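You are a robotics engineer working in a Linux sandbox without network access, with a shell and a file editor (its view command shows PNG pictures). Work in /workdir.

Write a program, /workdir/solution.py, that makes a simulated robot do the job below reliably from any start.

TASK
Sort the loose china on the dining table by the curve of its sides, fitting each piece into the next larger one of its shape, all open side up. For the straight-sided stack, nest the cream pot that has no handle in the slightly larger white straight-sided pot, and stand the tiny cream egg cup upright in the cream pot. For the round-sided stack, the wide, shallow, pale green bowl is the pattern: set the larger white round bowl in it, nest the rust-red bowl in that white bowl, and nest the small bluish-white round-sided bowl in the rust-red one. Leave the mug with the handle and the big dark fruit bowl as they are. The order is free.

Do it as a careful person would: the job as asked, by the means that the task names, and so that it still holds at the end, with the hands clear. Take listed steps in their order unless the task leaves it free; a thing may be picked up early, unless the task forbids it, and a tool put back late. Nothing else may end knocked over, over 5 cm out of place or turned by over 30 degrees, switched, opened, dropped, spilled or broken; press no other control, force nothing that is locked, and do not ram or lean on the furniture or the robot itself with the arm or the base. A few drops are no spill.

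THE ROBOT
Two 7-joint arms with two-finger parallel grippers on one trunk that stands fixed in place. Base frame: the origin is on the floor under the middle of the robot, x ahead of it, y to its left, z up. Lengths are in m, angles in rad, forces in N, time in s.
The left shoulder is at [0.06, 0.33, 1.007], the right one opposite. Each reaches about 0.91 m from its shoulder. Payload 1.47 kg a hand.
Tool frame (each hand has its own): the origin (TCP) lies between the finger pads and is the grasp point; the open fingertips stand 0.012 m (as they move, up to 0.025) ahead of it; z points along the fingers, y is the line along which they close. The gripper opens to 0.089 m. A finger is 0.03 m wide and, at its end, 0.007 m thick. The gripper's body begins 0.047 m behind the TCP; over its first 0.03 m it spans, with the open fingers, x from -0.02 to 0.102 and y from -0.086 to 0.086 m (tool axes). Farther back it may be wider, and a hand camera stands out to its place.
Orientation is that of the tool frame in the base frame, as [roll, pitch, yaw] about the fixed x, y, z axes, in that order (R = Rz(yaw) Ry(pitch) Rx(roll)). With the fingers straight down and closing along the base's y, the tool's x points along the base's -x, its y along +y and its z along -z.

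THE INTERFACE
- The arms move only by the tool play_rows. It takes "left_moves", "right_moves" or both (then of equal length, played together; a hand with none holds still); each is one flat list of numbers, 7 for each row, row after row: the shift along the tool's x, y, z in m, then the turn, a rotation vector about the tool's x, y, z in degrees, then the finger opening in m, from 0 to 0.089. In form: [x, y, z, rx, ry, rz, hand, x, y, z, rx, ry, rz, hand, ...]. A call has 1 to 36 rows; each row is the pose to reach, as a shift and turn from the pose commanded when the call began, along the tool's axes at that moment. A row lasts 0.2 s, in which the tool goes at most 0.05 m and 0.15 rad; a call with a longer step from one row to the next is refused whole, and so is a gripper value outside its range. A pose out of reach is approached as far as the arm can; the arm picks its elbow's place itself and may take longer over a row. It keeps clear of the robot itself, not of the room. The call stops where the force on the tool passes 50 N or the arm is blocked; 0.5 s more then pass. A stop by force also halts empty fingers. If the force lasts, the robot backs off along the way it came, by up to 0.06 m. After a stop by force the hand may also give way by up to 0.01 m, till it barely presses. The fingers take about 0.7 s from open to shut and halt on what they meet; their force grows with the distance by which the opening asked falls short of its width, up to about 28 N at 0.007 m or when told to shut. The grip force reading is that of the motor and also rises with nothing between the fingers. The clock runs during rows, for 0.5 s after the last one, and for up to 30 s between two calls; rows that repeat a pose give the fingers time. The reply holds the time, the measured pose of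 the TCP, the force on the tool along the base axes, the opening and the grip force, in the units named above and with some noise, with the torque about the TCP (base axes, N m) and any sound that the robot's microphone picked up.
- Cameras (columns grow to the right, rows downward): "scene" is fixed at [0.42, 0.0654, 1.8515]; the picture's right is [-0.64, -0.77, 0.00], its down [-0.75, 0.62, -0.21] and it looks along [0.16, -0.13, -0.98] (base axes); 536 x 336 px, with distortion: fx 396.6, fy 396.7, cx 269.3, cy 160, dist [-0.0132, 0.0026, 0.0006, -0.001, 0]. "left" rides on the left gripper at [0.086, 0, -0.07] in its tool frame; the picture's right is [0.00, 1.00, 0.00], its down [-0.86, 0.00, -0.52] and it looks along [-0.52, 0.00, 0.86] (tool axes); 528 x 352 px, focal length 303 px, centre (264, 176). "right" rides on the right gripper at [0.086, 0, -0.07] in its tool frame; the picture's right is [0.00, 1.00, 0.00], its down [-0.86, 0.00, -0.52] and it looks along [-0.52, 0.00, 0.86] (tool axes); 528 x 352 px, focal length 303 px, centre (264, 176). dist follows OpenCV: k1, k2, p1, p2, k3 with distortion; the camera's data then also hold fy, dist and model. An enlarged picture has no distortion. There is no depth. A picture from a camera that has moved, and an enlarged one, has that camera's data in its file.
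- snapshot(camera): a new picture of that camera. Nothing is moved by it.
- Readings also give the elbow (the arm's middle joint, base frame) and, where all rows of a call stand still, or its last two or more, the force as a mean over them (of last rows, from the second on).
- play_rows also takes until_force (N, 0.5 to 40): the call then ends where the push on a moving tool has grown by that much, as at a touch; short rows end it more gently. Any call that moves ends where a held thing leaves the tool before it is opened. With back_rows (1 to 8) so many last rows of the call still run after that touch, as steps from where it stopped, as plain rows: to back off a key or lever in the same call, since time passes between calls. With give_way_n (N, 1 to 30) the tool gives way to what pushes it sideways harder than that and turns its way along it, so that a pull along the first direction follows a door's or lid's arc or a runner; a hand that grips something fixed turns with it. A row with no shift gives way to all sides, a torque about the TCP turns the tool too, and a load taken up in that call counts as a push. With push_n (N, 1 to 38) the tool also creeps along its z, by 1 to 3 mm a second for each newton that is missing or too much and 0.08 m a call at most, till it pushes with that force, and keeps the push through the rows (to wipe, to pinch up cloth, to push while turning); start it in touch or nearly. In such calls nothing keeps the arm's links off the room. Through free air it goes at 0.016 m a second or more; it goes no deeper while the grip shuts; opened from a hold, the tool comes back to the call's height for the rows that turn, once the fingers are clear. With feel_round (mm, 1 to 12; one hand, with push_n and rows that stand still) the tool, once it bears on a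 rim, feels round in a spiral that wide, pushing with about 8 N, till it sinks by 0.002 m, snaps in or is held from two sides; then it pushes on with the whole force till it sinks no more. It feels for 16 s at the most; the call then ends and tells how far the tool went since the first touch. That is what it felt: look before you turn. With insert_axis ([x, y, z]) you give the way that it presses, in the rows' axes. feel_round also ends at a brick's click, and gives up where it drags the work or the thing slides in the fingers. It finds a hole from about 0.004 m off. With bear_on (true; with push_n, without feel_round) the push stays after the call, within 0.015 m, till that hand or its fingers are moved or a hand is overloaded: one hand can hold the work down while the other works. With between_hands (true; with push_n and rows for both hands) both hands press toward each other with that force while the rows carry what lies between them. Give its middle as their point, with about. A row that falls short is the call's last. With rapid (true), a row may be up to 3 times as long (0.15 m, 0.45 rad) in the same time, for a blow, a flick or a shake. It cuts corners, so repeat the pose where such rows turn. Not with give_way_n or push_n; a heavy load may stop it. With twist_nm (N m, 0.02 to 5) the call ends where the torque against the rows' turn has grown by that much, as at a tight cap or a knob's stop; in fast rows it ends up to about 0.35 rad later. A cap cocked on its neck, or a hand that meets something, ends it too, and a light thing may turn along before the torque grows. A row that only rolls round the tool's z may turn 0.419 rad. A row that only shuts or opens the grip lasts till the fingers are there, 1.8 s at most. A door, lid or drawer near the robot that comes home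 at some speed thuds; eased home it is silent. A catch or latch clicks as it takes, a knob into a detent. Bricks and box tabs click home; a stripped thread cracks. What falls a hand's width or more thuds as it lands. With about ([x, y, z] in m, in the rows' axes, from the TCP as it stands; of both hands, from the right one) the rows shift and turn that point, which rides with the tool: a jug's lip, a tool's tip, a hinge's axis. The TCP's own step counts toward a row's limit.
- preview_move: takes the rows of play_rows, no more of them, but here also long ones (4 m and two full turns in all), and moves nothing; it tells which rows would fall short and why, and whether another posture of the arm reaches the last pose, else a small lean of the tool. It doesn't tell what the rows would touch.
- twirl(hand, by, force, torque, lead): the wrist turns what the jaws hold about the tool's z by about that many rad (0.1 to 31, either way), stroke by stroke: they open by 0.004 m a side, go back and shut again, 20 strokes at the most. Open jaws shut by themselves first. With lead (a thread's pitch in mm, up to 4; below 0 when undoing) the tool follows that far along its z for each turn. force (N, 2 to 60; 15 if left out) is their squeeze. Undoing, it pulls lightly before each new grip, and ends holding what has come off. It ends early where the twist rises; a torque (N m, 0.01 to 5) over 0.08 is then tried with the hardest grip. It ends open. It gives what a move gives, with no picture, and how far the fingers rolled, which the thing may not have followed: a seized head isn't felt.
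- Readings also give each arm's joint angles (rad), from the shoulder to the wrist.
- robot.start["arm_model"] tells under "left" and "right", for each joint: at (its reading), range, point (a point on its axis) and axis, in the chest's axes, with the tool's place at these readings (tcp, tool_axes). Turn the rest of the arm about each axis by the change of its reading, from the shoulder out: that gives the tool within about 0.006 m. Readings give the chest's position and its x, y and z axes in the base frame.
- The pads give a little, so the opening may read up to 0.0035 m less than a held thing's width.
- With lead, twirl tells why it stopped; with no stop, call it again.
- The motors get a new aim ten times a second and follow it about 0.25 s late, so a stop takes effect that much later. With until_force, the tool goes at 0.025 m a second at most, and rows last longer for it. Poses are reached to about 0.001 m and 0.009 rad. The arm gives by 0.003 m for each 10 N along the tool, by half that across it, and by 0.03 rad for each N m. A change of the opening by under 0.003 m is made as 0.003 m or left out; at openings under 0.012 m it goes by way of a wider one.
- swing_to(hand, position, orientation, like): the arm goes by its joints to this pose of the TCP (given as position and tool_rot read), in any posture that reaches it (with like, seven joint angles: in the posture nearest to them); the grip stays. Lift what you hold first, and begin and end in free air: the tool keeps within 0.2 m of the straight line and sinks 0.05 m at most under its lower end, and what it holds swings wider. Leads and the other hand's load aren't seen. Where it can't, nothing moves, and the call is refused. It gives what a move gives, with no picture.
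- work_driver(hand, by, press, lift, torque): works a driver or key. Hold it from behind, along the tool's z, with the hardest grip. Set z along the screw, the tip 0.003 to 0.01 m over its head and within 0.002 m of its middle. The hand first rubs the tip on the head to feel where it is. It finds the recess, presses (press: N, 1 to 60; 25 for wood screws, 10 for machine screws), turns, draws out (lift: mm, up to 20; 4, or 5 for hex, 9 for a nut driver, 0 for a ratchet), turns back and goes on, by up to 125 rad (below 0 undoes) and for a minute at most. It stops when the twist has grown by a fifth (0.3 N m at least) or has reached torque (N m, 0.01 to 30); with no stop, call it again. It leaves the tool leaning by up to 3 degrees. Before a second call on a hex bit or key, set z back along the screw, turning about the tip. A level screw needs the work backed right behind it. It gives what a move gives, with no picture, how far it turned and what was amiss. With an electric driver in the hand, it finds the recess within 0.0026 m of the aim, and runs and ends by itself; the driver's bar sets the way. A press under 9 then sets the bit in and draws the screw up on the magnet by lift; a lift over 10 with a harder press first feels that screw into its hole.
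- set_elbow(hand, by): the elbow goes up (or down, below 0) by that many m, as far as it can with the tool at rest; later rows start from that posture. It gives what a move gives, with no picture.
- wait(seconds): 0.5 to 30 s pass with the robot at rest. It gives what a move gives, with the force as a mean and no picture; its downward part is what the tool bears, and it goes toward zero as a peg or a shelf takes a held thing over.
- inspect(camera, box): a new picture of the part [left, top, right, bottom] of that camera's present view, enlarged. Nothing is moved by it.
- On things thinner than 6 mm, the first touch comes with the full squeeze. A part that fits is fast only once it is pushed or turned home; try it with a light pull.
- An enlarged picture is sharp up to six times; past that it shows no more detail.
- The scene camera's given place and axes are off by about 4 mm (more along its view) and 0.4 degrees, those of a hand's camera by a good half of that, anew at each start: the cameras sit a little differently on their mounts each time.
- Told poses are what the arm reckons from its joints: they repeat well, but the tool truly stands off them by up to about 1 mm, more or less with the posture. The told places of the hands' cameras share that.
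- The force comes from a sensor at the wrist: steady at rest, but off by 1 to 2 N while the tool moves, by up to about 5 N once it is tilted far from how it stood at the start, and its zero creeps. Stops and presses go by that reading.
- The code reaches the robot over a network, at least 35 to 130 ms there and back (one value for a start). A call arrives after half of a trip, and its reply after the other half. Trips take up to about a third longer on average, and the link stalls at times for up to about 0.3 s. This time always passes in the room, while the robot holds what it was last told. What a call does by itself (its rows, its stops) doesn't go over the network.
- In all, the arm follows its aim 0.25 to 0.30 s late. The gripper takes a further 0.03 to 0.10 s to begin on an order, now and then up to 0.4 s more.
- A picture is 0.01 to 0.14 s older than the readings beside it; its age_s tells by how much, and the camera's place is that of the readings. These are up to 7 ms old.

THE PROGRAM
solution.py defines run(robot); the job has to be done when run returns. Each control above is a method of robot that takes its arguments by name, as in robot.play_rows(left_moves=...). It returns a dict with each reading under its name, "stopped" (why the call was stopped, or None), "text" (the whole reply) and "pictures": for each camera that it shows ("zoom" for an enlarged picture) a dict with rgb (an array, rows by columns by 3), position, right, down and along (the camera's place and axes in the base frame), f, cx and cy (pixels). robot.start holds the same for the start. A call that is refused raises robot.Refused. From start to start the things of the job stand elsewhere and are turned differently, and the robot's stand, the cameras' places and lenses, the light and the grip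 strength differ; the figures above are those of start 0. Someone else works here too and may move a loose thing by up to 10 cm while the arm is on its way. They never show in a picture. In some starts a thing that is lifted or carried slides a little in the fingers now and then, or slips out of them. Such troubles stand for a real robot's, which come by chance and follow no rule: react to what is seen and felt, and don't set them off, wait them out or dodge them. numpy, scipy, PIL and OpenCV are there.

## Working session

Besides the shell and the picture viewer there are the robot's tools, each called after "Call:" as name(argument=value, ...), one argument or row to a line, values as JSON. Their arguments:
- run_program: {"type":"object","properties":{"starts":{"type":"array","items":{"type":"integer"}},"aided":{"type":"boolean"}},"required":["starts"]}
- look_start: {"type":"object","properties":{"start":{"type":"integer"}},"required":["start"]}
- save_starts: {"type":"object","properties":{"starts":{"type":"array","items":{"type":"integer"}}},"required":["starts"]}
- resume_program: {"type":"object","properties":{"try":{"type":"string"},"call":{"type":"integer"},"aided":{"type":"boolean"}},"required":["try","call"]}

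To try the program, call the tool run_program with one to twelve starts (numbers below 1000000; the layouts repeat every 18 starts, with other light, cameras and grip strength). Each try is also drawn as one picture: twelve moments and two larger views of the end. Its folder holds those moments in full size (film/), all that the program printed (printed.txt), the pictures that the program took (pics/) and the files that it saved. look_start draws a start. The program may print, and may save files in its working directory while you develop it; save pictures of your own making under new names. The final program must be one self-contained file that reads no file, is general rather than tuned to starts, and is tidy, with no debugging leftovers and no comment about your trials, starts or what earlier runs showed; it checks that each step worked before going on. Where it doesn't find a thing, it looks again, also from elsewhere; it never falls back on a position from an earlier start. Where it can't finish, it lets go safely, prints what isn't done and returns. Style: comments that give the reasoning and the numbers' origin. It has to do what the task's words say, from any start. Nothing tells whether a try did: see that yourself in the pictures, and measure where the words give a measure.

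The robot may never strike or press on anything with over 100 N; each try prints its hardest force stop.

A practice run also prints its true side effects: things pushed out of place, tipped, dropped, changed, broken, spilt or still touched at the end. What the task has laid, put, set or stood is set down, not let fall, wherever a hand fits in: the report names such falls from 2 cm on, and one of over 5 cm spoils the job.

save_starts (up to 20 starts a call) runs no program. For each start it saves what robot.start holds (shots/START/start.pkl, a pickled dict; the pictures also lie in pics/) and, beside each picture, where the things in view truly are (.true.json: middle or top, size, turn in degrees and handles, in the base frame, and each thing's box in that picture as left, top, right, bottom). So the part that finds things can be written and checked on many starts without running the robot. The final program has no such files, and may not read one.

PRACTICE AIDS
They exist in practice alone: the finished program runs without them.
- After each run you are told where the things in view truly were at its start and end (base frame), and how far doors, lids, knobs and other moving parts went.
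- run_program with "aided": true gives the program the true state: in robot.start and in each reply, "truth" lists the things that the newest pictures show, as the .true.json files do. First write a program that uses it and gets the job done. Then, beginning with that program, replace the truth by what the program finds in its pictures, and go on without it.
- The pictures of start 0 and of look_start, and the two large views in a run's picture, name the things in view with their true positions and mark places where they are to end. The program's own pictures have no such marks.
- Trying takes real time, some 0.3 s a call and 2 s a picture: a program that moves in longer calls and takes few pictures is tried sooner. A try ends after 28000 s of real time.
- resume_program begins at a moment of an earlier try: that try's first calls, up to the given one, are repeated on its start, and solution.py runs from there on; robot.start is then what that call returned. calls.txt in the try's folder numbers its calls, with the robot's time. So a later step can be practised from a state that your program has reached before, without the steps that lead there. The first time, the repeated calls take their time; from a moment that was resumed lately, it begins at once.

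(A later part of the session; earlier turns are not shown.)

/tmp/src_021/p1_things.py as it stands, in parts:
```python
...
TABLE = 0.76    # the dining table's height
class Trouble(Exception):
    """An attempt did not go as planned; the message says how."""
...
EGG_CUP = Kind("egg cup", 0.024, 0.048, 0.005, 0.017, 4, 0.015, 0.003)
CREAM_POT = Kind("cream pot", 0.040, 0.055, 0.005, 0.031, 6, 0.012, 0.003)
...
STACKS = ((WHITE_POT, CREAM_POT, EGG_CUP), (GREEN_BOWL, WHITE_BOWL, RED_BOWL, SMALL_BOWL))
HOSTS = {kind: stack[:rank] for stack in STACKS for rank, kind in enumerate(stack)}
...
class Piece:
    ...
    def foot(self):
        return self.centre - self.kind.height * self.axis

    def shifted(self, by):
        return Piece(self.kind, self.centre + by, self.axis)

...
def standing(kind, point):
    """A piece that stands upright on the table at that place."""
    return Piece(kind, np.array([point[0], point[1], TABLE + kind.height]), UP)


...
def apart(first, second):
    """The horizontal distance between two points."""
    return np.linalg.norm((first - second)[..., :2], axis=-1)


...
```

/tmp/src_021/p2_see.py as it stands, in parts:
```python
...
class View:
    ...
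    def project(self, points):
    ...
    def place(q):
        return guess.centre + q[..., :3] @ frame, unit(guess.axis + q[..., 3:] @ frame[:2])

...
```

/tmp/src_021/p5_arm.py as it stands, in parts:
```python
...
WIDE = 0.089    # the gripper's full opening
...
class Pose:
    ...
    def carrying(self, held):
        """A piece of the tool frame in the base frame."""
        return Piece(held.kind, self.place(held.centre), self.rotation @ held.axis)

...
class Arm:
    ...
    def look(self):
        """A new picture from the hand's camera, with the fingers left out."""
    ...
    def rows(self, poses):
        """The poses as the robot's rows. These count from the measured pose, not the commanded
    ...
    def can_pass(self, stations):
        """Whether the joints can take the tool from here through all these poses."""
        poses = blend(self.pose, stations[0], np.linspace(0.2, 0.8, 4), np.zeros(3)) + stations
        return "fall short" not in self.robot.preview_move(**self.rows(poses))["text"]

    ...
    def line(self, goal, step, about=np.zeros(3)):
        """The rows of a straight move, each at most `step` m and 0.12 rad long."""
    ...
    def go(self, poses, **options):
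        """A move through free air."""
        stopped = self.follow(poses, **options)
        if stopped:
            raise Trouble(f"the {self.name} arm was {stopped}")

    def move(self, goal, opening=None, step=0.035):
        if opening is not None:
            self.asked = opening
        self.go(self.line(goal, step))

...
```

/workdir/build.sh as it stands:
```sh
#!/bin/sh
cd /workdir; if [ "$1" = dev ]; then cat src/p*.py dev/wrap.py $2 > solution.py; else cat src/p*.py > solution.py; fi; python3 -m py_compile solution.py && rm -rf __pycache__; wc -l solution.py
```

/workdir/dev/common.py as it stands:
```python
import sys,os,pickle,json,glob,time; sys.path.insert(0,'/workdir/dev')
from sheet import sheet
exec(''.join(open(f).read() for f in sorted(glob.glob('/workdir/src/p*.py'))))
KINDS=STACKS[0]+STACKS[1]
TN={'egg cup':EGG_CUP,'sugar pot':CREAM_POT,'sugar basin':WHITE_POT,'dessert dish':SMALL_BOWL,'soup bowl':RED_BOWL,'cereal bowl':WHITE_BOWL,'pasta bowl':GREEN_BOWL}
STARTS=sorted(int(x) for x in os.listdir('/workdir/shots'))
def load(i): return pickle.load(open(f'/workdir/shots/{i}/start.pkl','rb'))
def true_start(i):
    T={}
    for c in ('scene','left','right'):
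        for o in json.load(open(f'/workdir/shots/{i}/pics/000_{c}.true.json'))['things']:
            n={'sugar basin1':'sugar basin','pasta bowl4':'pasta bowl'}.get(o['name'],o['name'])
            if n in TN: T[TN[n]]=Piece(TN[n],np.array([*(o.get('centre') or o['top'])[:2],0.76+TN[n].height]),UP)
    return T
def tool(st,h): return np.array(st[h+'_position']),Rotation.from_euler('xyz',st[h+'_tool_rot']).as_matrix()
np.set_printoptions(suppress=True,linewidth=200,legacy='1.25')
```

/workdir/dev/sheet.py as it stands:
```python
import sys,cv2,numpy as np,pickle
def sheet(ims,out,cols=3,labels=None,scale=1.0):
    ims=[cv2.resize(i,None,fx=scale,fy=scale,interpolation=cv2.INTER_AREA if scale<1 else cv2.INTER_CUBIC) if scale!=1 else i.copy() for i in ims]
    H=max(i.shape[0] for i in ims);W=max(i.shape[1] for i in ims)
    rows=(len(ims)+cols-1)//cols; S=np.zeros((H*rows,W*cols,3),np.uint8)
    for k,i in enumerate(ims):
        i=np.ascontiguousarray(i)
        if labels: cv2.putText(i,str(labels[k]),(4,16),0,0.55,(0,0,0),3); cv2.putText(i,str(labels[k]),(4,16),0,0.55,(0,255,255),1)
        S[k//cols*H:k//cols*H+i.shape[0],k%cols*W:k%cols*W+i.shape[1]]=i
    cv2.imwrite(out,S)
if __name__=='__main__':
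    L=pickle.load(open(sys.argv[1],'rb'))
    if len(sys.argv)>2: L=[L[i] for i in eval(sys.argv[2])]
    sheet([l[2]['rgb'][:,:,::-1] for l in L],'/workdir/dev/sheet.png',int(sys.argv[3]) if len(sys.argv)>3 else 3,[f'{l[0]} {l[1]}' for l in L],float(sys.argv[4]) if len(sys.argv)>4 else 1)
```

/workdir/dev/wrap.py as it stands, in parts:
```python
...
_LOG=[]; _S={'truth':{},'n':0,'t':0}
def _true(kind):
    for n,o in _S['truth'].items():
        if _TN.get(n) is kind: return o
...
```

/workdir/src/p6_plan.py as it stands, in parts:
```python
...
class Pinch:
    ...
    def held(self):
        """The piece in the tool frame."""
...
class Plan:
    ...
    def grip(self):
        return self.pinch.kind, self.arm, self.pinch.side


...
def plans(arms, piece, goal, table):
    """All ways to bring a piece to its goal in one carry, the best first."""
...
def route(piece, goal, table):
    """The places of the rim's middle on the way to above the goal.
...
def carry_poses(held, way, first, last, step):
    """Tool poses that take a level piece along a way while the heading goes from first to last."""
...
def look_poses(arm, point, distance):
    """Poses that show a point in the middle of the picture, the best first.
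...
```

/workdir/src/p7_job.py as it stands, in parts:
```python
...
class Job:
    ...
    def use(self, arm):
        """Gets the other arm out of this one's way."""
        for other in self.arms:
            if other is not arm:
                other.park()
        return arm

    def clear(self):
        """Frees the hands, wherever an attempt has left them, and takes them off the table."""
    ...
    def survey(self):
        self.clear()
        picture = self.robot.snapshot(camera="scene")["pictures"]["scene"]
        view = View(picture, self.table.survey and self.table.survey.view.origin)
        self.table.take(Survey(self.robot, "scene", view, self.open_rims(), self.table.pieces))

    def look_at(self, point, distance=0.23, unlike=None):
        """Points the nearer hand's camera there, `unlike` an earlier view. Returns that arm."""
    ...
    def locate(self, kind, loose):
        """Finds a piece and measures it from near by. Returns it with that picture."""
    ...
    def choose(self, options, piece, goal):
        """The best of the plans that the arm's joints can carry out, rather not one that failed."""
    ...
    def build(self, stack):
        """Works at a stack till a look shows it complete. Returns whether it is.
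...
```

```bash
cd /workdir && cp /tmp/solution_024.py solution.py; cat dev/shim.py; echo; tail -5 runs/023_start16/printed.txt | cut -c1-200; grep -n "egg" runs/025_start308/printed.txt | cut -c1-200 | head -30; sed -n 1,12p runs/024_start308/calls.txt; sed -n 78,86p runs/024_start308/calls.txt; wc -l src/*
```

```text
_call_limit=5000
def _survey2(self):
    if _S['t']>4000: raise RuntimeError('dev limit')
    return _survey(self)
Job.survey=_survey2
_run3=run
class _R:
    def __init__(s,r,st): s._r=r; s.start=st
    def __getattr__(s,n): return getattr(s._r,n)
def run(robot):
    r=robot.play_rows(left_moves=[0,0,0,0,0,0,.089]*6,right_moves=[0,0,0,0,0,0,.089]*6)
    P={h:robot.snapshot(camera=h)['pictures'][h] for h in('left','right')}
    _run3(_R(robot,{**r,'pictures':P}))






6:     SURVEYfit #7 egg cup at [0.587 0.047 0.809] moved [-1.1  1.1  0.7] tilt 0.3 score 0.67 seen 1.00 err [-1.3 -7.7  0.7] true tilt 0
7:     SURVEYfit #8 egg cup at [ 1.071 -0.269  0.807] moved [-1.2 -0.9 -0.9] tilt 1.3 score 0.40 seen 1.00 err [ 482.9 -323.6   -0.9] true tilt 0
31:     SURVEYfit #29 egg cup at [0.588 0.055 0.809] moved [0.3 1.4 0.7] tilt 0.3 score 0.68 seen 1.00 err [0.1 0.1 0.7] true tilt 0
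61:     SURVEYfit #58 egg cup at [0.588 0.057 0.809] moved [-0.1  0.9  0.6] tilt 0.3 score 0.67 seen 1.00 err [-0.3  2.1  0.6] true tilt 0
67:     fit #65 egg cup at [0.589 0.056 0.809] moved [ 1.8 -1.3  0.5] tilt 0.2 score 0.66 seen 1.00 err [1.4 0.7 1.1] true tilt 0
72:The right arm sets the egg cup in the cream pot.
75:     fit #72 egg cup at [0.589 0.055 0.807] moved [-0.7 -1.  -2. ] tilt 0.2 score 0.69 seen 0.79 err [ 0.8 -0.3 -0.9] true tilt 0
77:     fit #74 egg cup at [0.589 0.055 0.81 ] moved [-0.2  0.6  3.1] tilt 0.3 score 0.60 seen 0.77 err [0.4 0.4 2.2] true tilt 0
82:     fit #79 egg cup at [0.588 0.052 0.829] moved [-0.7 -3.3  0.9] tilt 1.8 score 0.60 seen 0.63 err [ 0.7 -0.3  2. ] true tilt 3
84:     fit #81 egg cup at [ 0.82  -0.137  0.892] moved [-0.3  0.4 -0.8] tilt 2.6 score 0.62 seen 0.61 err [-0.4 -0.4  1.5] true tilt 4
91:     SURVEYfit #88 egg cup at [ 0.819 -0.138  0.819] moved [ 0.3 -0.2  0.9] tilt 0.4 score 0.79 seen 1.00 err [ 1.1 -0.8  0.9] true tilt 0
97:     fit #95 egg cup at [ 0.819 -0.136  0.82 ] moved [-0.1  1.5  1.1] tilt 0.6 score 0.78 seen 1.00 err [1.1 0.6 2. ] true tilt 0
1 5.6 s swing_to
2 10.6 s swing_to
3 10.7 s snapshot
4 11.8 s inspect
5 12.0 s inspect
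6 12.2 s inspect
7 12.4 s inspect
8 12.7 s inspect
9 12.9 s inspect
10 13.1 s inspect
11 13.3 s inspect
12 13.8 s preview_move
78 123.8 s play_rows
79 123.9 s snapshot
80 127.3 s play_rows
81 128.4 s play_rows
82 129.4 s play_rows
83 132.4 s swing_to
84 132.5 s snapshot
85 133.3 s inspect
86 133.5 s inspect
  154 src/p1_things.py
  211 src/p2_see.py
   63 src/p3_find.py
  105 src/p4_survey.py
  202 src/p5_arm.py
  197 src/p6_plan.py
  296 src/p7_job.py
 1228 total
```

```bash
cd /workdir && cat > solution.py <<'E'
def run(robot):
    print(robot.start["text"][:900])
    r=robot.snapshot(camera="right")
    for o in r["truth"]: print(o)
    r=robot.snapshot(camera="scene")
    for o in r["truth"]:
        if 'egg' in o['name'] or 'sugar' in o['name']: print(o)
E
```

```text
(no output)
```

Call:
resume_program(
  try="024_start308",
  call=80,
  aided=true,
)

```text
start 308: the program ran to its end; ended at 128 s after 2 calls; force stops 0; side effects: none; picture: runs/026_start308/film.png
truly, at the start (base frame, m): sugar pot middle [0.536, -0.037, 0.788], turned -85.0 degrees; sugar basin1 top [0.821, -0.138, 0.765], turned 3.0 degrees; egg cup middle [0.588, 0.055, 0.784], turned 166.0 degrees; counter sugar top [0.536, -0.037, 0.765], turned -85.0 degrees; cereal bowl middle [0.63, -0.23, 0.788], turned 90.0 degrees; pasta bowl4 top [0.81, 0.11, 0.767], turned 90.0 degrees; soup bowl middle [0.605, 0.188, 0.791], turned 100.0 degrees; cereal bowl4 top [0.63, -0.23, 0.767], turned 90.0 degrees; dessert dish middle [0.817, -0.265, 0.783], turned 2.0 degrees; soup bowl3 top [0.605, 0.188, 0.767], turned 100.0 degrees
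truly, at the end (base frame, m): sugar pot middle [0.822, -0.139, 0.793], turned -180.0 degrees; sugar basin1 top [0.819, -0.141, 0.765], turned 3.0 degrees; egg cup middle [0.733, 0.007, 0.782], turned -179.0 degrees; counter sugar top [0.822, -0.139, 0.77], turned -180.0 degrees; cereal bowl middle [0.63, -0.23, 0.788], turned 90.0 degrees; pasta bowl4 top [0.81, 0.11, 0.767], turned 90.0 degrees; soup bowl middle [0.605, 0.188, 0.791], turned 100.0 degrees; cereal bowl4 top [0.63, -0.23, 0.767], turned 90.0 degrees; dessert dish middle [0.817, -0.265, 0.783], turned 2.0 degrees; soup bowl3 top [0.605, 0.188, 0.767], turned 100.0 degrees; sugar basin middle [0.819, -0.141, 0.79], turned 3.0 degrees; pasta bowl middle [0.81, 0.11, 0.783], turned 90.0 degrees; pepper mill middle [1.01, -0.25, 0.85], turned 90.0 degrees; fruit bowl middle [1.05, 0.0, 0.791], turned 90.0 degrees; orange middle [1.059, -0.014, 0.8]; salt shaker middle [0.95, -0.33, 0.804], turned 90.0 degrees
truly, parts that move: right dining table drawer slides from 0 (shut) to 605 (open) mm: 0 at the start, 0 to 0 on the way, 0 at the end; left dining table drawer slides from 0 (shut) to 605 (open) mm: 0 at the start, 0 to 0 on the way, 0 at the end
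p_z': [0.765, 0.82]}
{'name': 'sugar basin1', 'top': [0.819, -0.141, 0.765], 'size': [0.061, 0.061], 'yaw': 3.0}
{'name': 'egg cup', 'centre': [0.733, 0.007, 0.782], 'size': [0.048, 0.046, 0.048], 'yaw': -179.0, 'tilt': 87, 'foot_top_z': [0.758, 0.806]}
{'name': 'counter sugar', 'top': [0.822, -0.139, 0.77], 'size': [0.048, 0.048], 'yaw': -180.0}
{'name': 'cereal bowl', 'centre': [0.63, -0.23, 0.788], 'size': [0.15, 0.146, 0.056], 'yaw': 90.0, 'tilt': 0, 'foot_top_z': [0.76, 0.816]}
{'name': 'pasta bowl4', 'top': [0.81, 0.11, 0.767], 'size': [0.095, 0.095], 'yaw': 90.0}
{'name': 'soup bowl', 'centre': [0.605, 0.188, 0.791], 'size': [0.14, 0.136, 0.061], 'yaw': 100.0, 'tilt': 0, 'foot_top_z': [0.76, 0.821]}
{'name': 'cereal bowl4', 'top': [0.63, -0.23, 0.767], 'size': [0.061, 0.061], 'yaw': 90.0}
{'name': 'dessert dish', 'centre': [0.817, -0.265, 0.783], 'size': [0.11, 0.107, 0.046], 'yaw': 2.0, 'tilt': 0, 'foot_top_z': [0.76, 0.806]}
{'name': 'soup bowl3', 'top': [0.605, 0.188, 0.767], 'size': [0.055, 0.055], 'yaw': 100.0}
{'name': 'sugar basin', 'centre': [0.819, -0.141, 0.79], 'size': [0.1, 0.095, 0.06], 'yaw': 3.0, 'tilt': 0, 'foot_top_z': [0.76, 0.82]}
{'name': 'pasta bowl', 'centre': [0.81, 0.11, 0.783], 'size': [0.21, 0.205, 0.047], 'yaw': 90.0, 'tilt': 0, 'foot_top_z': [0.76, 0.807]}
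{'name': 'pepper mill', 'centre': [1.01, -0.25, 0.85], 'size': [0.056, 0.056, 0.18], 'yaw': 90.0, 'tilt': 0, 'foot_top_z': [0.76, 0.94]}
{'name': 'fruit bowl', 'centre': [1.05, 0.0, 0.791], 'size': [0.3, 0.292, 0.062], 'yaw': 90.0, 'tilt': 0, 'foot_top_z': [0.76, 0.822]}
{'name': 'orange', 'centre': [1.059, -0.014, 0.8], 'corners': [[1.028, -0.035, 0.799], [1.065, -0.05, 0.802], [1.094, 0.0, 0.798], [1.047, 0.019, 0.798]], 'top_z': 0.832}
{'name': 'salt shaker', 'centre': [0.95, -0.33, 0.804], 'size': [0.042, 0.042, 0.088], 'yaw': 90.0, 'tilt': 0, 'foot_top_z': [0.76, 0.848]}
{'name': 'sugar pot', 'centre': [0.822, -0.139, 0.793], 'size': [0.08, 0.076, 0.055], 'yaw': -180.0, 'tilt': 0, 'foot_top_z': [0.765, 0.82]}
{'name': 'sugar basin1', 'top': [0.819, -0.141, 0.765], 'size': [0.061, 0.061], 'yaw': 3.0}
{'name': 'egg cup', 'centre': [0.733, 0.007, 0.782], 'size': [0.048, 0.046, 0.048], 'yaw': -179.0, 'tilt': 87, 'foot_top_z': [0.758, 0.806]}
{'name': 'counter sugar', 'top': [0.822, -0.139, 0.77], 'size': [0.048, 0.048], 'yaw': -180.0}
{'name': 'sugar basin', 'centre': [0.819, -0.141, 0.79], 'size': [0.1, 0.095, 0.06], 'yaw': 3.0, 'tilt': 0, 'foot_top_z': [0.76, 0.82]}
```

Call:
resume_program(
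  try="024_start300",
  call=58,
  aided=true,
)

```text
start 300: the program ran to its end; ended at 75 s after 2 calls; force stops 0; side effects: none; picture: runs/027_start300/film.png
truly, at the start (base frame, m): sugar pot middle [0.611, -0.113, 0.788], turned 107.0 degrees; sugar basin1 top [0.794, -0.13, 0.765], turned -2.0 degrees; egg cup middle [0.706, -0.024, 0.784], turned 139.0 degrees; counter sugar top [0.611, -0.113, 0.765], turned 107.0 degrees; cereal bowl middle [0.68, -0.28, 0.788], turned 90.0 degrees; pasta bowl4 top [0.86, 0.06, 0.767], turned 90.0 degrees; soup bowl middle [0.617, 0.106, 0.791], turned -168.0 degrees; cereal bowl4 top [0.68, -0.28, 0.767], turned 90.0 degrees; dessert dish middle [0.886, -0.345, 0.783], turned -97.0 degrees; soup bowl3 top [0.617, 0.106, 0.767], turned -168.0 degrees
truly, at the end (base frame, m): sugar pot middle [0.791, -0.129, 0.793], turned 141.0 degrees; sugar basin1 top [0.788, -0.126, 0.765], turned -2.0 degrees; egg cup middle [0.788, -0.13, 0.8], turned 104.0 degrees; counter sugar top [0.791, -0.129, 0.77], turned 141.0 degrees; cereal bowl middle [0.68, -0.28, 0.788], turned 90.0 degrees; pasta bowl4 top [0.86, 0.06, 0.767], turned 90.0 degrees; soup bowl middle [0.617, 0.106, 0.791], turned -168.0 degrees; cereal bowl4 top [0.68, -0.28, 0.767], turned 90.0 degrees; dessert dish middle [0.886, -0.345, 0.783], turned -97.0 degrees; soup bowl3 top [0.617, 0.106, 0.767], turned -168.0 degrees; sugar basin middle [0.788, -0.126, 0.79], turned -2.0 degrees; pasta bowl middle [0.86, 0.06, 0.783], turned 90.0 degrees; pepper mill middle [1.06, -0.3, 0.85], turned 90.0 degrees; salt shaker middle [1.0, -0.38, 0.804], turned 90.0 degrees; right dining table drawer middle [0.876, -0.358, 0.644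], slid to 0.0 (shut 0.0, open 0.605); orange middle [1.109, -0.064, 0.8]
truly, parts that move: right dining table drawer slides from 0 (shut) to 605 (open) mm: 0 at the start, 0 to 0 on the way, 0 at the end; left dining table drawer slides from 0 (shut) to 605 (open) mm: 0 at the start, 0 to 0 on the way, 0 at the end
0.788, -0.126, 0.765], 'size': [0.061, 0.061], 'yaw': -2.0}
{'name': 'egg cup', 'centre': [0.788, -0.13, 0.8], 'size': [0.048, 0.046, 0.048], 'yaw': 104.0, 'tilt': 52, 'foot_top_z': [0.759, 0.84]}
{'name': 'counter sugar', 'top': [0.791, -0.129, 0.77], 'size': [0.048, 0.048], 'yaw': 141.0}
{'name': 'cereal bowl', 'centre': [0.68, -0.28, 0.788], 'size': [0.15, 0.146, 0.056], 'yaw': 90.0, 'tilt': 0, 'foot_top_z': [0.76, 0.816]}
{'name': 'pasta bowl4', 'top': [0.86, 0.06, 0.767], 'size': [0.095, 0.095], 'yaw': 90.0}
{'name': 'soup bowl', 'centre': [0.617, 0.106, 0.791], 'size': [0.14, 0.136, 0.061], 'yaw': -168.0, 'tilt': 0, 'foot_top_z': [0.76, 0.821]}
{'name': 'cereal bowl4', 'top': [0.68, -0.28, 0.767], 'size': [0.061, 0.061], 'yaw': 90.0}
{'name': 'dessert dish', 'centre': [0.886, -0.345, 0.783], 'size': [0.11, 0.107, 0.046], 'yaw': -97.0, 'tilt': 0, 'foot_top_z': [0.76, 0.806]}
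{'name': 'soup bowl3', 'top': [0.617, 0.106, 0.767], 'size': [0.055, 0.055], 'yaw': -168.0}
{'name': 'sugar basin', 'centre': [0.788, -0.126, 0.79], 'size': [0.1, 0.095, 0.06], 'yaw': -2.0, 'tilt': 0, 'foot_top_z': [0.76, 0.82]}
{'name': 'pasta bowl', 'centre': [0.86, 0.06, 0.783], 'size': [0.21, 0.205, 0.047], 'yaw': 90.0, 'tilt': 0, 'foot_top_z': [0.76, 0.807]}
{'name': 'pepper mill', 'centre': [1.06, -0.3, 0.85], 'size': [0.056, 0.056, 0.18], 'yaw': 90.0, 'tilt': 0, 'foot_top_z': [0.76, 0.94]}
{'name': 'salt shaker', 'centre': [1.0, -0.38, 0.804], 'size': [0.042, 0.042, 0.088], 'yaw': 90.0, 'tilt': 0, 'foot_top_z': [0.76, 0.848]}
{'name': 'right dining table drawer', 'centre': [0.876, -0.358, 0.644], 'handles': [[0.564, -0.358, 0.666]], 'moves': 'slides', 'axis': [-1.0, 0.0, 0.0], 'now': 0.0, 'shut_open': [0.0, 0.605]}
{'name': 'orange', 'centre': [1.109, -0.064, 0.8], 'corners': [[1.079, -0.085, 0.799], [1.115, -0.1, 0.802], [1.144, -0.05, 0.798], [1.097, -0.03, 0.798]], 'top_z': 0.832}
{'name': 'sugar pot', 'centre': [0.791, -0.129, 0.793], 'size': [0.08, 0.076, 0.055], 'yaw': 141.0, 'tilt': 0, 'foot_top_z': [0.765, 0.82]}
{'name': 'sugar basin1', 'top': [0.788, -0.126, 0.765], 'size': [0.061, 0.061], 'yaw': -2.0}
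{'name': 'egg cup', 'centre': [0.788, -0.13, 0.8], 'size': [0.048, 0.046, 0.048], 'yaw': 104.0, 'tilt': 52, 'foot_top_z': [0.759, 0.84]}
{'name': 'counter sugar', 'top': [0.791, -0.129, 0.77], 'size': [0.048, 0.048], 'yaw': 141.0}
{'name': 'sugar basin', 'centre': [0.788, -0.126, 0.79], 'size': [0.1, 0.095, 0.06], 'yaw': -2.0, 'tilt': 0, 'foot_top_z': [0.76, 0.82]}
```

```bash
cd /workdir && cp -r src /tmp/src_024 && cd dev && python3 - <<'E'
from common import *
s=load(0)
for h in('left','right'):
    m=s['arm_model'][h]
    print(h,[ (j['range']) for j in (m['joints'] if isinstance(m,dict) else m)])
E
grep -h "play_ " ../runs/025_start308/printed.txt | cut -c1-150 | sed -n 1,14p
cat > views.py <<'E'

# ======== dev: views of a fallen piece (after a resume)
def _go(robot):
    job=Job(robot); job.placed[STACKS[0]]=2; job.survey()
    o=_true(EGG_CUP); p=np.array(o['centre']); print(o)
    robot.inspect(camera='scene',box=[int(v) for v in np.r_[job.table.survey.view.project(p)-[64,40],job.table.survey.view.project(p)+[64,40]]])
    seen=[]
    for arm in job.arms:
        for pose in look_poses(arm,p,0.23):
            if all(apart(pose.place(arm.mount),q)>0.09 for q in seen) and job.use(arm).can_pass([pose]):
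                arm.move(pose,WIDE); v=arm.look(); seen.append(v.origin)
                _LOG.append(dict(call='view',n=_S['n'],origin=v.origin,pose=(arm.pose.position,arm.pose.rotation),cam=arm.name,truth=dict(_S['truth'])))
    job.clear()
_run=_go
E
cd .. && cat dev/views.py dev/shim.py > /tmp/h.py && ./build.sh dev /tmp/h.py
```

```text
   #13 t18.0 play_ r 17r p[0.5398, -0.0405, 0.9552] F[0.1, -0.3, -0.2] q[-0.4, 0.7, 1.3, 1.6, -0.7, 1.3, 0.4] op 0.0888 0.0 
   #16 t21.4 play_ r 11r p[0.7612, -0.1581, 0.946] F[-0.4, -0.2, 0.1] q[-0.4, 0.7, 0.9, 1.5, -0.8, 0.7, 1.2] op 0.0888 0.0 
   #19 t34.2 play_ r 14r p[0.5759, -0.0643, 0.9132] F[-0.3, -0.1, 0.1] q[-0.7, 0.9, 1.4, 1.9, -0.8, 0.9, -0.2] op 0.024 0.1 | [0.536, -0.037, 0.788] t
   #21 t35.5 play_ r 2r p[0.5688, -0.0621, 0.8594] F[-0.5, 0.3, 0.4] q[-0.7, 1.0, 1.3, 1.9, -0.9, 0.8, -0.2] op 0.024 0.1 | [0.565, -0.064, 0.788] til
   #23 t37.5 play_ r 5r p[0.5555, -0.0695, 0.9106] F[-0.4, 0.1, 0.2] q[-0.8, 0.9, 1.5, 2.0, -0.8, 0.9, -0.2] op 0.024 0.0 | [0.604, -0.101, 0.788] til
   #34 t46.9 play_ r 16r p[0.6116, -0.099, 0.9571] F[-0.2, -0.1, 0.3] q[-0.4, 0.8, 1.2, 1.4, -0.8, 1.4, 0.4] op 0.0888 0.2 
   #37 t49.3 play_ r 7r p[0.7571, -0.1469, 0.9462] F[-1.0, 0.9, 0.4] q[-0.5, 1.0, 1.2, 1.5, -1.2, 0.9, -0.2] op 0.0888 0.0 
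   #40 t61.2 play_ r 10r p[0.6043, -0.054, 0.9127] F[-0.3, -0.3, -0.3] q[-0.3, 0.7, 1.1, 1.7, -1.1, 1.2, 1.3] op 0.024 0.0 | [0.604, -0.101, 0.788] ti
   #42 t62.8 play_ r 2r p[0.6027, -0.0592, 0.8588] F[-0.2, 0.0, 0.2] q[-0.3, 0.7, 1.0, 1.8, -1.1, 1.1, 1.4] op 0.024 0.1 | [0.604, -0.101, 0.788] tilt
   #44 t63.9 play_ r 1r p[0.603, -0.0602, 0.851] F[-0.2, 0.0, 0.1] q[-0.3, 0.8, 1.0, 1.8, -1.2, 1.1, 1.4] op 0.024 0.0 | [0.604, -0.101, 0.788] tilt 0
   #45 t65.7 play_ r 6r p[0.6027, -0.0629, 0.8284] F[-0.4, -0.3, 0.2] q[-0.2, 0.8, 1.0, 1.8, -1.2, 1.0, 1.4] op 0.024 0.1 | [0.604, -0.101, 0.788] til
   #46 t66.8 play_ r 1r p[0.6028, -0.0628, 0.8291] F[-0.4, -0.1, -0.1] q[-0.2, 0.8, 1.0, 1.8, -1.2, 1.0, 1.4] op 0.0075 28.0 | [0.601, -0.101, 0.789] 
   #47 t67.8 play_ r 2r p[0.6028, -0.0632, 0.8472] F[-0.4, -0.2, -1.2] q[-0.3, 0.7, 1.0, 1.8, -1.2, 1.1, 1.4] op 0.0075 28.5 | [0.602, -0.102, 0.807] 
   #49 t72.9 play_ r 20r p[0.7863, -0.1228, 0.9106] F[-0.7, -0.2, -1.3] q[-0.2, 1.2, 1.2, 0.9, -1.0, 1.2, -0.6] op 0.0075 27.7 | [0.821, -0.135, 0.869
1321 solution.pyTraceback (most recent call last):
  File "<stdin>", line 5, in <module>
KeyError: 'joints'
```

Call:
resume_program(
  try="024_start308",
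  call=83,
  aided=true,
)

```text
start 308: the program ran to its end; ended at 168 s after 31 calls; force stops 0; side effects: none; picture: runs/028_start308/film.png
truly, at the start (base frame, m): sugar pot middle [0.536, -0.037, 0.788], turned -85.0 degrees; sugar basin1 top [0.821, -0.138, 0.765], turned 3.0 degrees; egg cup middle [0.588, 0.055, 0.784], turned 166.0 degrees; counter sugar top [0.536, -0.037, 0.765], turned -85.0 degrees; cereal bowl middle [0.63, -0.23, 0.788], turned 90.0 degrees; pasta bowl4 top [0.81, 0.11, 0.767], turned 90.0 degrees; soup bowl middle [0.605, 0.188, 0.791], turned 100.0 degrees; cereal bowl4 top [0.63, -0.23, 0.767], turned 90.0 degrees; dessert dish middle [0.817, -0.265, 0.783], turned 2.0 degrees; soup bowl3 top [0.605, 0.188, 0.767], turned 100.0 degrees
truly, at the end (base frame, m): sugar pot middle [0.822, -0.139, 0.793], turned -180.0 degrees; sugar basin1 top [0.819, -0.141, 0.765], turned 3.0 degrees; egg cup middle [0.733, 0.007, 0.782], turned -179.0 degrees; counter sugar top [0.822, -0.139, 0.77], turned -180.0 degrees; cereal bowl middle [0.63, -0.23, 0.788], turned 90.0 degrees; pasta bowl4 top [0.81, 0.11, 0.767], turned 90.0 degrees; soup bowl middle [0.605, 0.188, 0.791], turned 100.0 degrees; cereal bowl4 top [0.63, -0.23, 0.767], turned 90.0 degrees; dessert dish middle [0.817, -0.265, 0.783], turned 2.0 degrees; soup bowl3 top [0.605, 0.188, 0.767], turned 100.0 degrees; napkin middle [0.679, -0.448, 0.761], its own corners [[0.818, -0.585, 0.761], [0.808, -0.31, 0.762], [0.541, -0.311, 0.766], [0.541, -0.589, 0.761]], 99% lying open; napkin middle [0.697, 0.453, 0.761], its own corners [[0.867, 0.32, 0.762], [0.833, 0.6, 0.764], [0.547, 0.575, 0.761], [0.58, 0.296, 0.761]], 100% lying open
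truly, parts that move: right dining table drawer slides from 0 (shut) to 605 (open) mm: 0 at the start, 0 to 0 on the way, 0 at the end
 the last pose)
   #16 t149.4 play_ l 20r p[0.7035, 0.0162, 0.9194] F[0.1, -0.4, -0.1] q[-0.1, 1.0, 1.1, 1.2, -1.0, 1.2, -0.4] op 0.0888 0.0 
   #19 t151.7 play_ l 7r p[0.6651, 0.0296, 0.9036] F[0.4, -0.1, 0.3] q[-0.5, 0.9, 1.2, 1.7, -1.3, 0.8, -0.8] op 0.0888 0.1 
   #21 t155.4 swing l 0r p[0.3808, 0.5797, 1.03] F[0.3, 0.0, 0.0] q[-2.3, 0.9, 2.1, 2.1, -0.7, 1.6, 0.7] op 0.0888 0.0 
   #23 t160.7 play_ r 23r p[0.6973, -0.0023, 0.9193] F[-0.8, -0.3, -0.1] q[-0.2, 1.1, 1.3, 1.1, -1.2, 1.3, -1.1] op 0.0888 0.0 
   #26 t164.3 play_ r 14r p[0.7073, -0.006, 0.9208] F[-0.1, -0.3, 0.1] q[-0.1, 1.1, 1.2, 1.1, -1.1, 1.2, 0.4] op 0.0888 0.0 
   #28 t167.7 swing r 0r p[0.3799, -0.5806, 1.03] F[-0.6, -0.1, 0.1] q[-2.3, 0.9, 2.1, 2.1, -0.7, 1.6, 0.6] op 0.0888 0.1 
robot t 167.7 calls 28 cpu 3 real 82
```

Call:
resume_program(
  try="024_start300",
  call=60,
  aided=true,
)

```text
start 300: the program ran to its end; ended at 108 s after 26 calls; force stops 0; side effects: none; picture: runs/029_start300/film.png
truly, at the start (base frame, m): sugar pot middle [0.611, -0.113, 0.788], turned 107.0 degrees; sugar basin1 top [0.794, -0.13, 0.765], turned -2.0 degrees; egg cup middle [0.706, -0.024, 0.784], turned 139.0 degrees; counter sugar top [0.611, -0.113, 0.765], turned 107.0 degrees; cereal bowl middle [0.68, -0.28, 0.788], turned 90.0 degrees; pasta bowl4 top [0.86, 0.06, 0.767], turned 90.0 degrees; soup bowl middle [0.617, 0.106, 0.791], turned -168.0 degrees; cereal bowl4 top [0.68, -0.28, 0.767], turned 90.0 degrees; dessert dish middle [0.886, -0.345, 0.783], turned -97.0 degrees; soup bowl3 top [0.617, 0.106, 0.767], turned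 -168.0 degrees
truly, at the end (base frame, m): sugar pot middle [0.791, -0.129, 0.793], turned 140.0 degrees; egg cup middle [0.79, -0.129, 0.8], turned 89.0 degrees; cereal bowl middle [0.68, -0.28, 0.788], turned 90.0 degrees; pasta bowl4 top [0.86, 0.06, 0.767], turned 90.0 degrees; soup bowl middle [0.617, 0.106, 0.791], turned -168.0 degrees; cereal bowl4 top [0.68, -0.28, 0.767], turned 90.0 degrees; dessert dish middle [0.886, -0.345, 0.783], turned -97.0 degrees; soup bowl3 top [0.617, 0.106, 0.767], turned -168.0 degrees; napkin middle [0.729, -0.498, 0.761], its own corners [[0.868, -0.635, 0.761], [0.858, -0.36, 0.762], [0.591, -0.361, 0.766], [0.591, -0.639, 0.761]], 99% lying open
truly, parts that move: right dining table drawer slides from 0 (shut) to 605 (open) mm: 0 at the start, 0 to 0 on the way, 0 at the end
the arm is stretched; short by 0.002 m and 0.209 rad; another posture of the arm reaches the last pose)
   preview left hand would fall short: row 2, 3, 4 (row 2: the arm is stretched; short by 0.004 m and 0.506 rad; another posture of the arm reaches the last pose)
   #17 t95.4 play_ l 14r p[0.7353, -0.0953, 0.9253] F[0.1, -0.5, -0.1] q[0.1, 1.2, 1.2, 1.0, -1.2, 1.0, 0.4] op 0.0888 0.2 
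   #19 t98.9 swing l 0r p[0.3802, 0.5797, 1.0298] F[-0.1, -0.2, 0.0] q[-2.3, 0.9, 2.1, 2.1, -0.7, 1.6, 0.6] op 0.0888 0.1 
   #21 t103.8 play_ r 17r p[0.7576, -0.147, 0.9366] F[0.5, -0.2, 0.5] q[-0.2, 0.9, 0.9, 1.1, -0.8, 1.1, 1.9] op 0.0888 0.0 
   #23 t107.7 swing r 0r p[0.3805, -0.5805, 1.0302] F[0.0, 0.0, -0.2] q[-2.3, 0.9, 2.1, 2.1, -0.7, 1.6, 0.7] op 0.0888 0.1 
robot t 107.7 calls 23 cpu 3 real 50
```

```bash
cd /workdir/dev && cp /tmp/solution_024.py ../solution.py && python3 - <<'E'
from logs import *
s=load(0)
m=s['arm_model']['right']
print({k:(np.round(v,2).tolist() if k=='range' else '') for k,v in m.items()} if isinstance(m,dict) else m)
ims=[];lab=[]
for run in('028_start308','029_start300'):
    L=pickle.load(open('/workdir/runs/'+run+'/log.pkl','rb'))
    z=[l for l in L if l['call']=='inspect'][-1]; ims.append(cv2.imdecode(z['rep']['pictures']['zoom']['rgb'],1)); lab.append('zoom')
    for i,l in enumerate(L):
        if l['call']=='view':
            ims.append(cv2.imdecode(L[i-1]['rep']['pictures'][l['cam']]['rgb'],1)); lab.append(str(np.round(l['origin'],2)))
print([i.shape for i in ims])
ims=[cv2.resize(i,(528,352)) for i in ims]
sheet(ims,'sheet.png',3,lab,0.85)
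E
```

```text
{'at': '', 'range': [[-3.05, 3.05], [-2.02, 2.06], [-3.05, 3.05], [-0.05, 3.16], [-3.05, 3.05], [-1.66, 3.11], [-3.05, 3.05]], 'point': '', 'axis': '', 'slides': '', 'tcp': '', 'tool_axes': ''}
[(332, 536, 3), (352, 528, 3), (352, 528, 3), (352, 528, 3), (352, 528, 3), (352, 528, 3), (332, 536, 3), (352, 528, 3), (352, 528, 3), (352, 528, 3)]
```

View /workdir/dev/sheet.png

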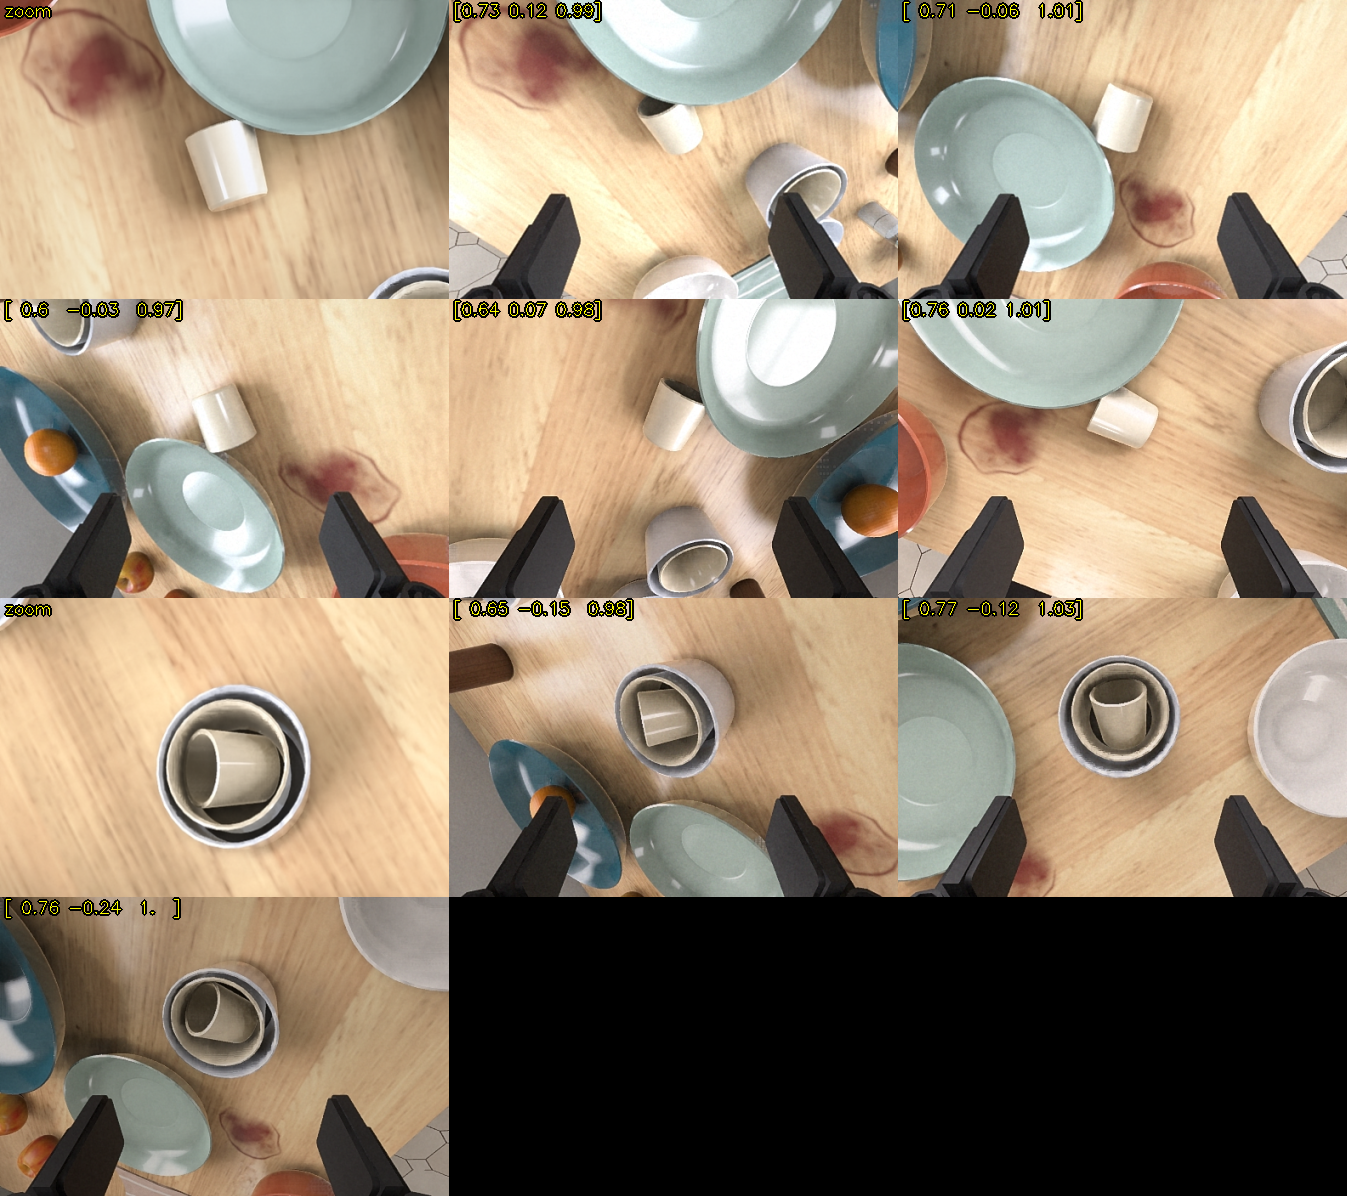

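```bash
cd /workdir && cat > dev/drop2.py <<'E'

# ======== dev: forced drops in motion near the host, then views
_carry=Job.carry; _rng=np.random.default_rng(); _CNT=Counter()
class _Stop(Exception): pass
def _views(job,kind):
    job.survey(); o=_true(kind); p=np.array(o['centre']); v=job.table.survey.view
    last=job.table.pieces[kind]
    _LOG.append(dict(call='state',n=_S['n'],kind=kind.name,last=(last.centre,last.axis),scene_origin=v.origin,truth=dict(_S['truth']),pieces={k.name:(q.centre,q.axis) for k,q in job.table.pieces.items()}))
    c=v.project(last.centre); size=v.rgb.shape[1::-1]
    job.robot.inspect(camera='scene',box=[int(x) for x in np.r_[np.maximum(c-[110,70],0),np.minimum(c+[110,70],size)]])
    print('  PARKED at call',_S['n'])
    view=None
    for i in range(2):
        arm=job.look_at(p+[0,0,0.02]+_rng.normal(0,0.005,3),unlike=view); view=arm.look()
        _LOG.append(dict(call='view',n=_S['n'],origin=view.origin,pose=(arm.pose.position,arm.pose.rotation),cam=arm.name,truth=dict(_S['truth'])))
def _carry2(self,arm,goal,heading):
    k=goal.kind
    if 'victim' not in _S: _S['victim']=_VICTIM()
    if goal.foot[2]<TABLE+0.003 or k is not _S['victim'] or _CNT[k]>=_NDROP: return _carry(self,arm,goal,heading)
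    host=HOSTS[k][-1]; piece=arm.pose.carrying(self.held); _CNT[k]+=1
    way=route(piece,goal,self.table)
    if piece.tilt>9: arm.move(arm.pose.shifted(way[0]-piece.centre),step=0.01)
    poses=carry_poses(self.held,way,arm.pose.heading,heading,0.022)
    d=_rng.uniform(0.0,0.05+k.radius+0.02)
    poses=arm.line(poses[0],0.02,self.held.centre)+poses[1:]+[poses[-1]]*3
    n=([0]+[i for i,p in enumerate(poses) if apart(p.carrying(self.held).centre,goal.centre)>d])[-1]
    n=max(n,2)
    if n>15: arm.go(poses[:n-15]); poses=poses[n-15:]; n=15
    m=arm.rows(poses[:n+3])[arm.name+'_moves']
    for i in range(max(n-1,0),n+3):
        if 7*i+6<len(m): m[7*i+6]=0.018
    arm.reply=arm.robot.play_rows(**{arm.name+'_moves':m}); arm.grip(0.02); arm.grip(0)
    arm.robot.snapshot(camera='scene'); arm.robot.snapshot(camera=arm.name)
    o=_true(k); print(f"  DROP {k.name} at {d:.3f} -> off host {apart(np.array(o['centre']),goal.centre):.3f} z {o['centre'][2]} tilt {o['tilt']}")
    _S['dropped']=k
    raise Trouble("forced drop")
Job.carry=_carry2
E
cat > dev/collect.py <<'E'
_VICTIM=lambda: EGG_CUP if _rng.random()<0.6 else CREAM_POT
_NDROP=4
_transfer=Job.transfer
def _transfer2(self,plan,piece,goal,host):
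    try: return _transfer(self,plan,piece,goal,host)
    except Trouble:
        k=_S.pop('dropped',None)
        if k and _true(k)['tilt']>8:
            _views(self,k); raise _Stop()
        if k and _true(k)['centre'][2]>0.79:
            # in place: take it out again
            self.survey(); p,_=self.locate(k,loose=False)
            spot=standing(k,piece.centre); pl=self.choose(plans(self.arms,p,spot,self.table),p,spot)
            _transfer(self,pl,p,spot,None)
        raise
Job.transfer=_transfer2
def _go(robot):
    try: Job(robot).build(STACKS[0])
    except _Stop: pass
_run=_go
E
cat dev/drop2.py dev/collect.py > /tmp/h.py && ./build.sh dev /tmp/h.py
```

```text
1350 solution.py
```

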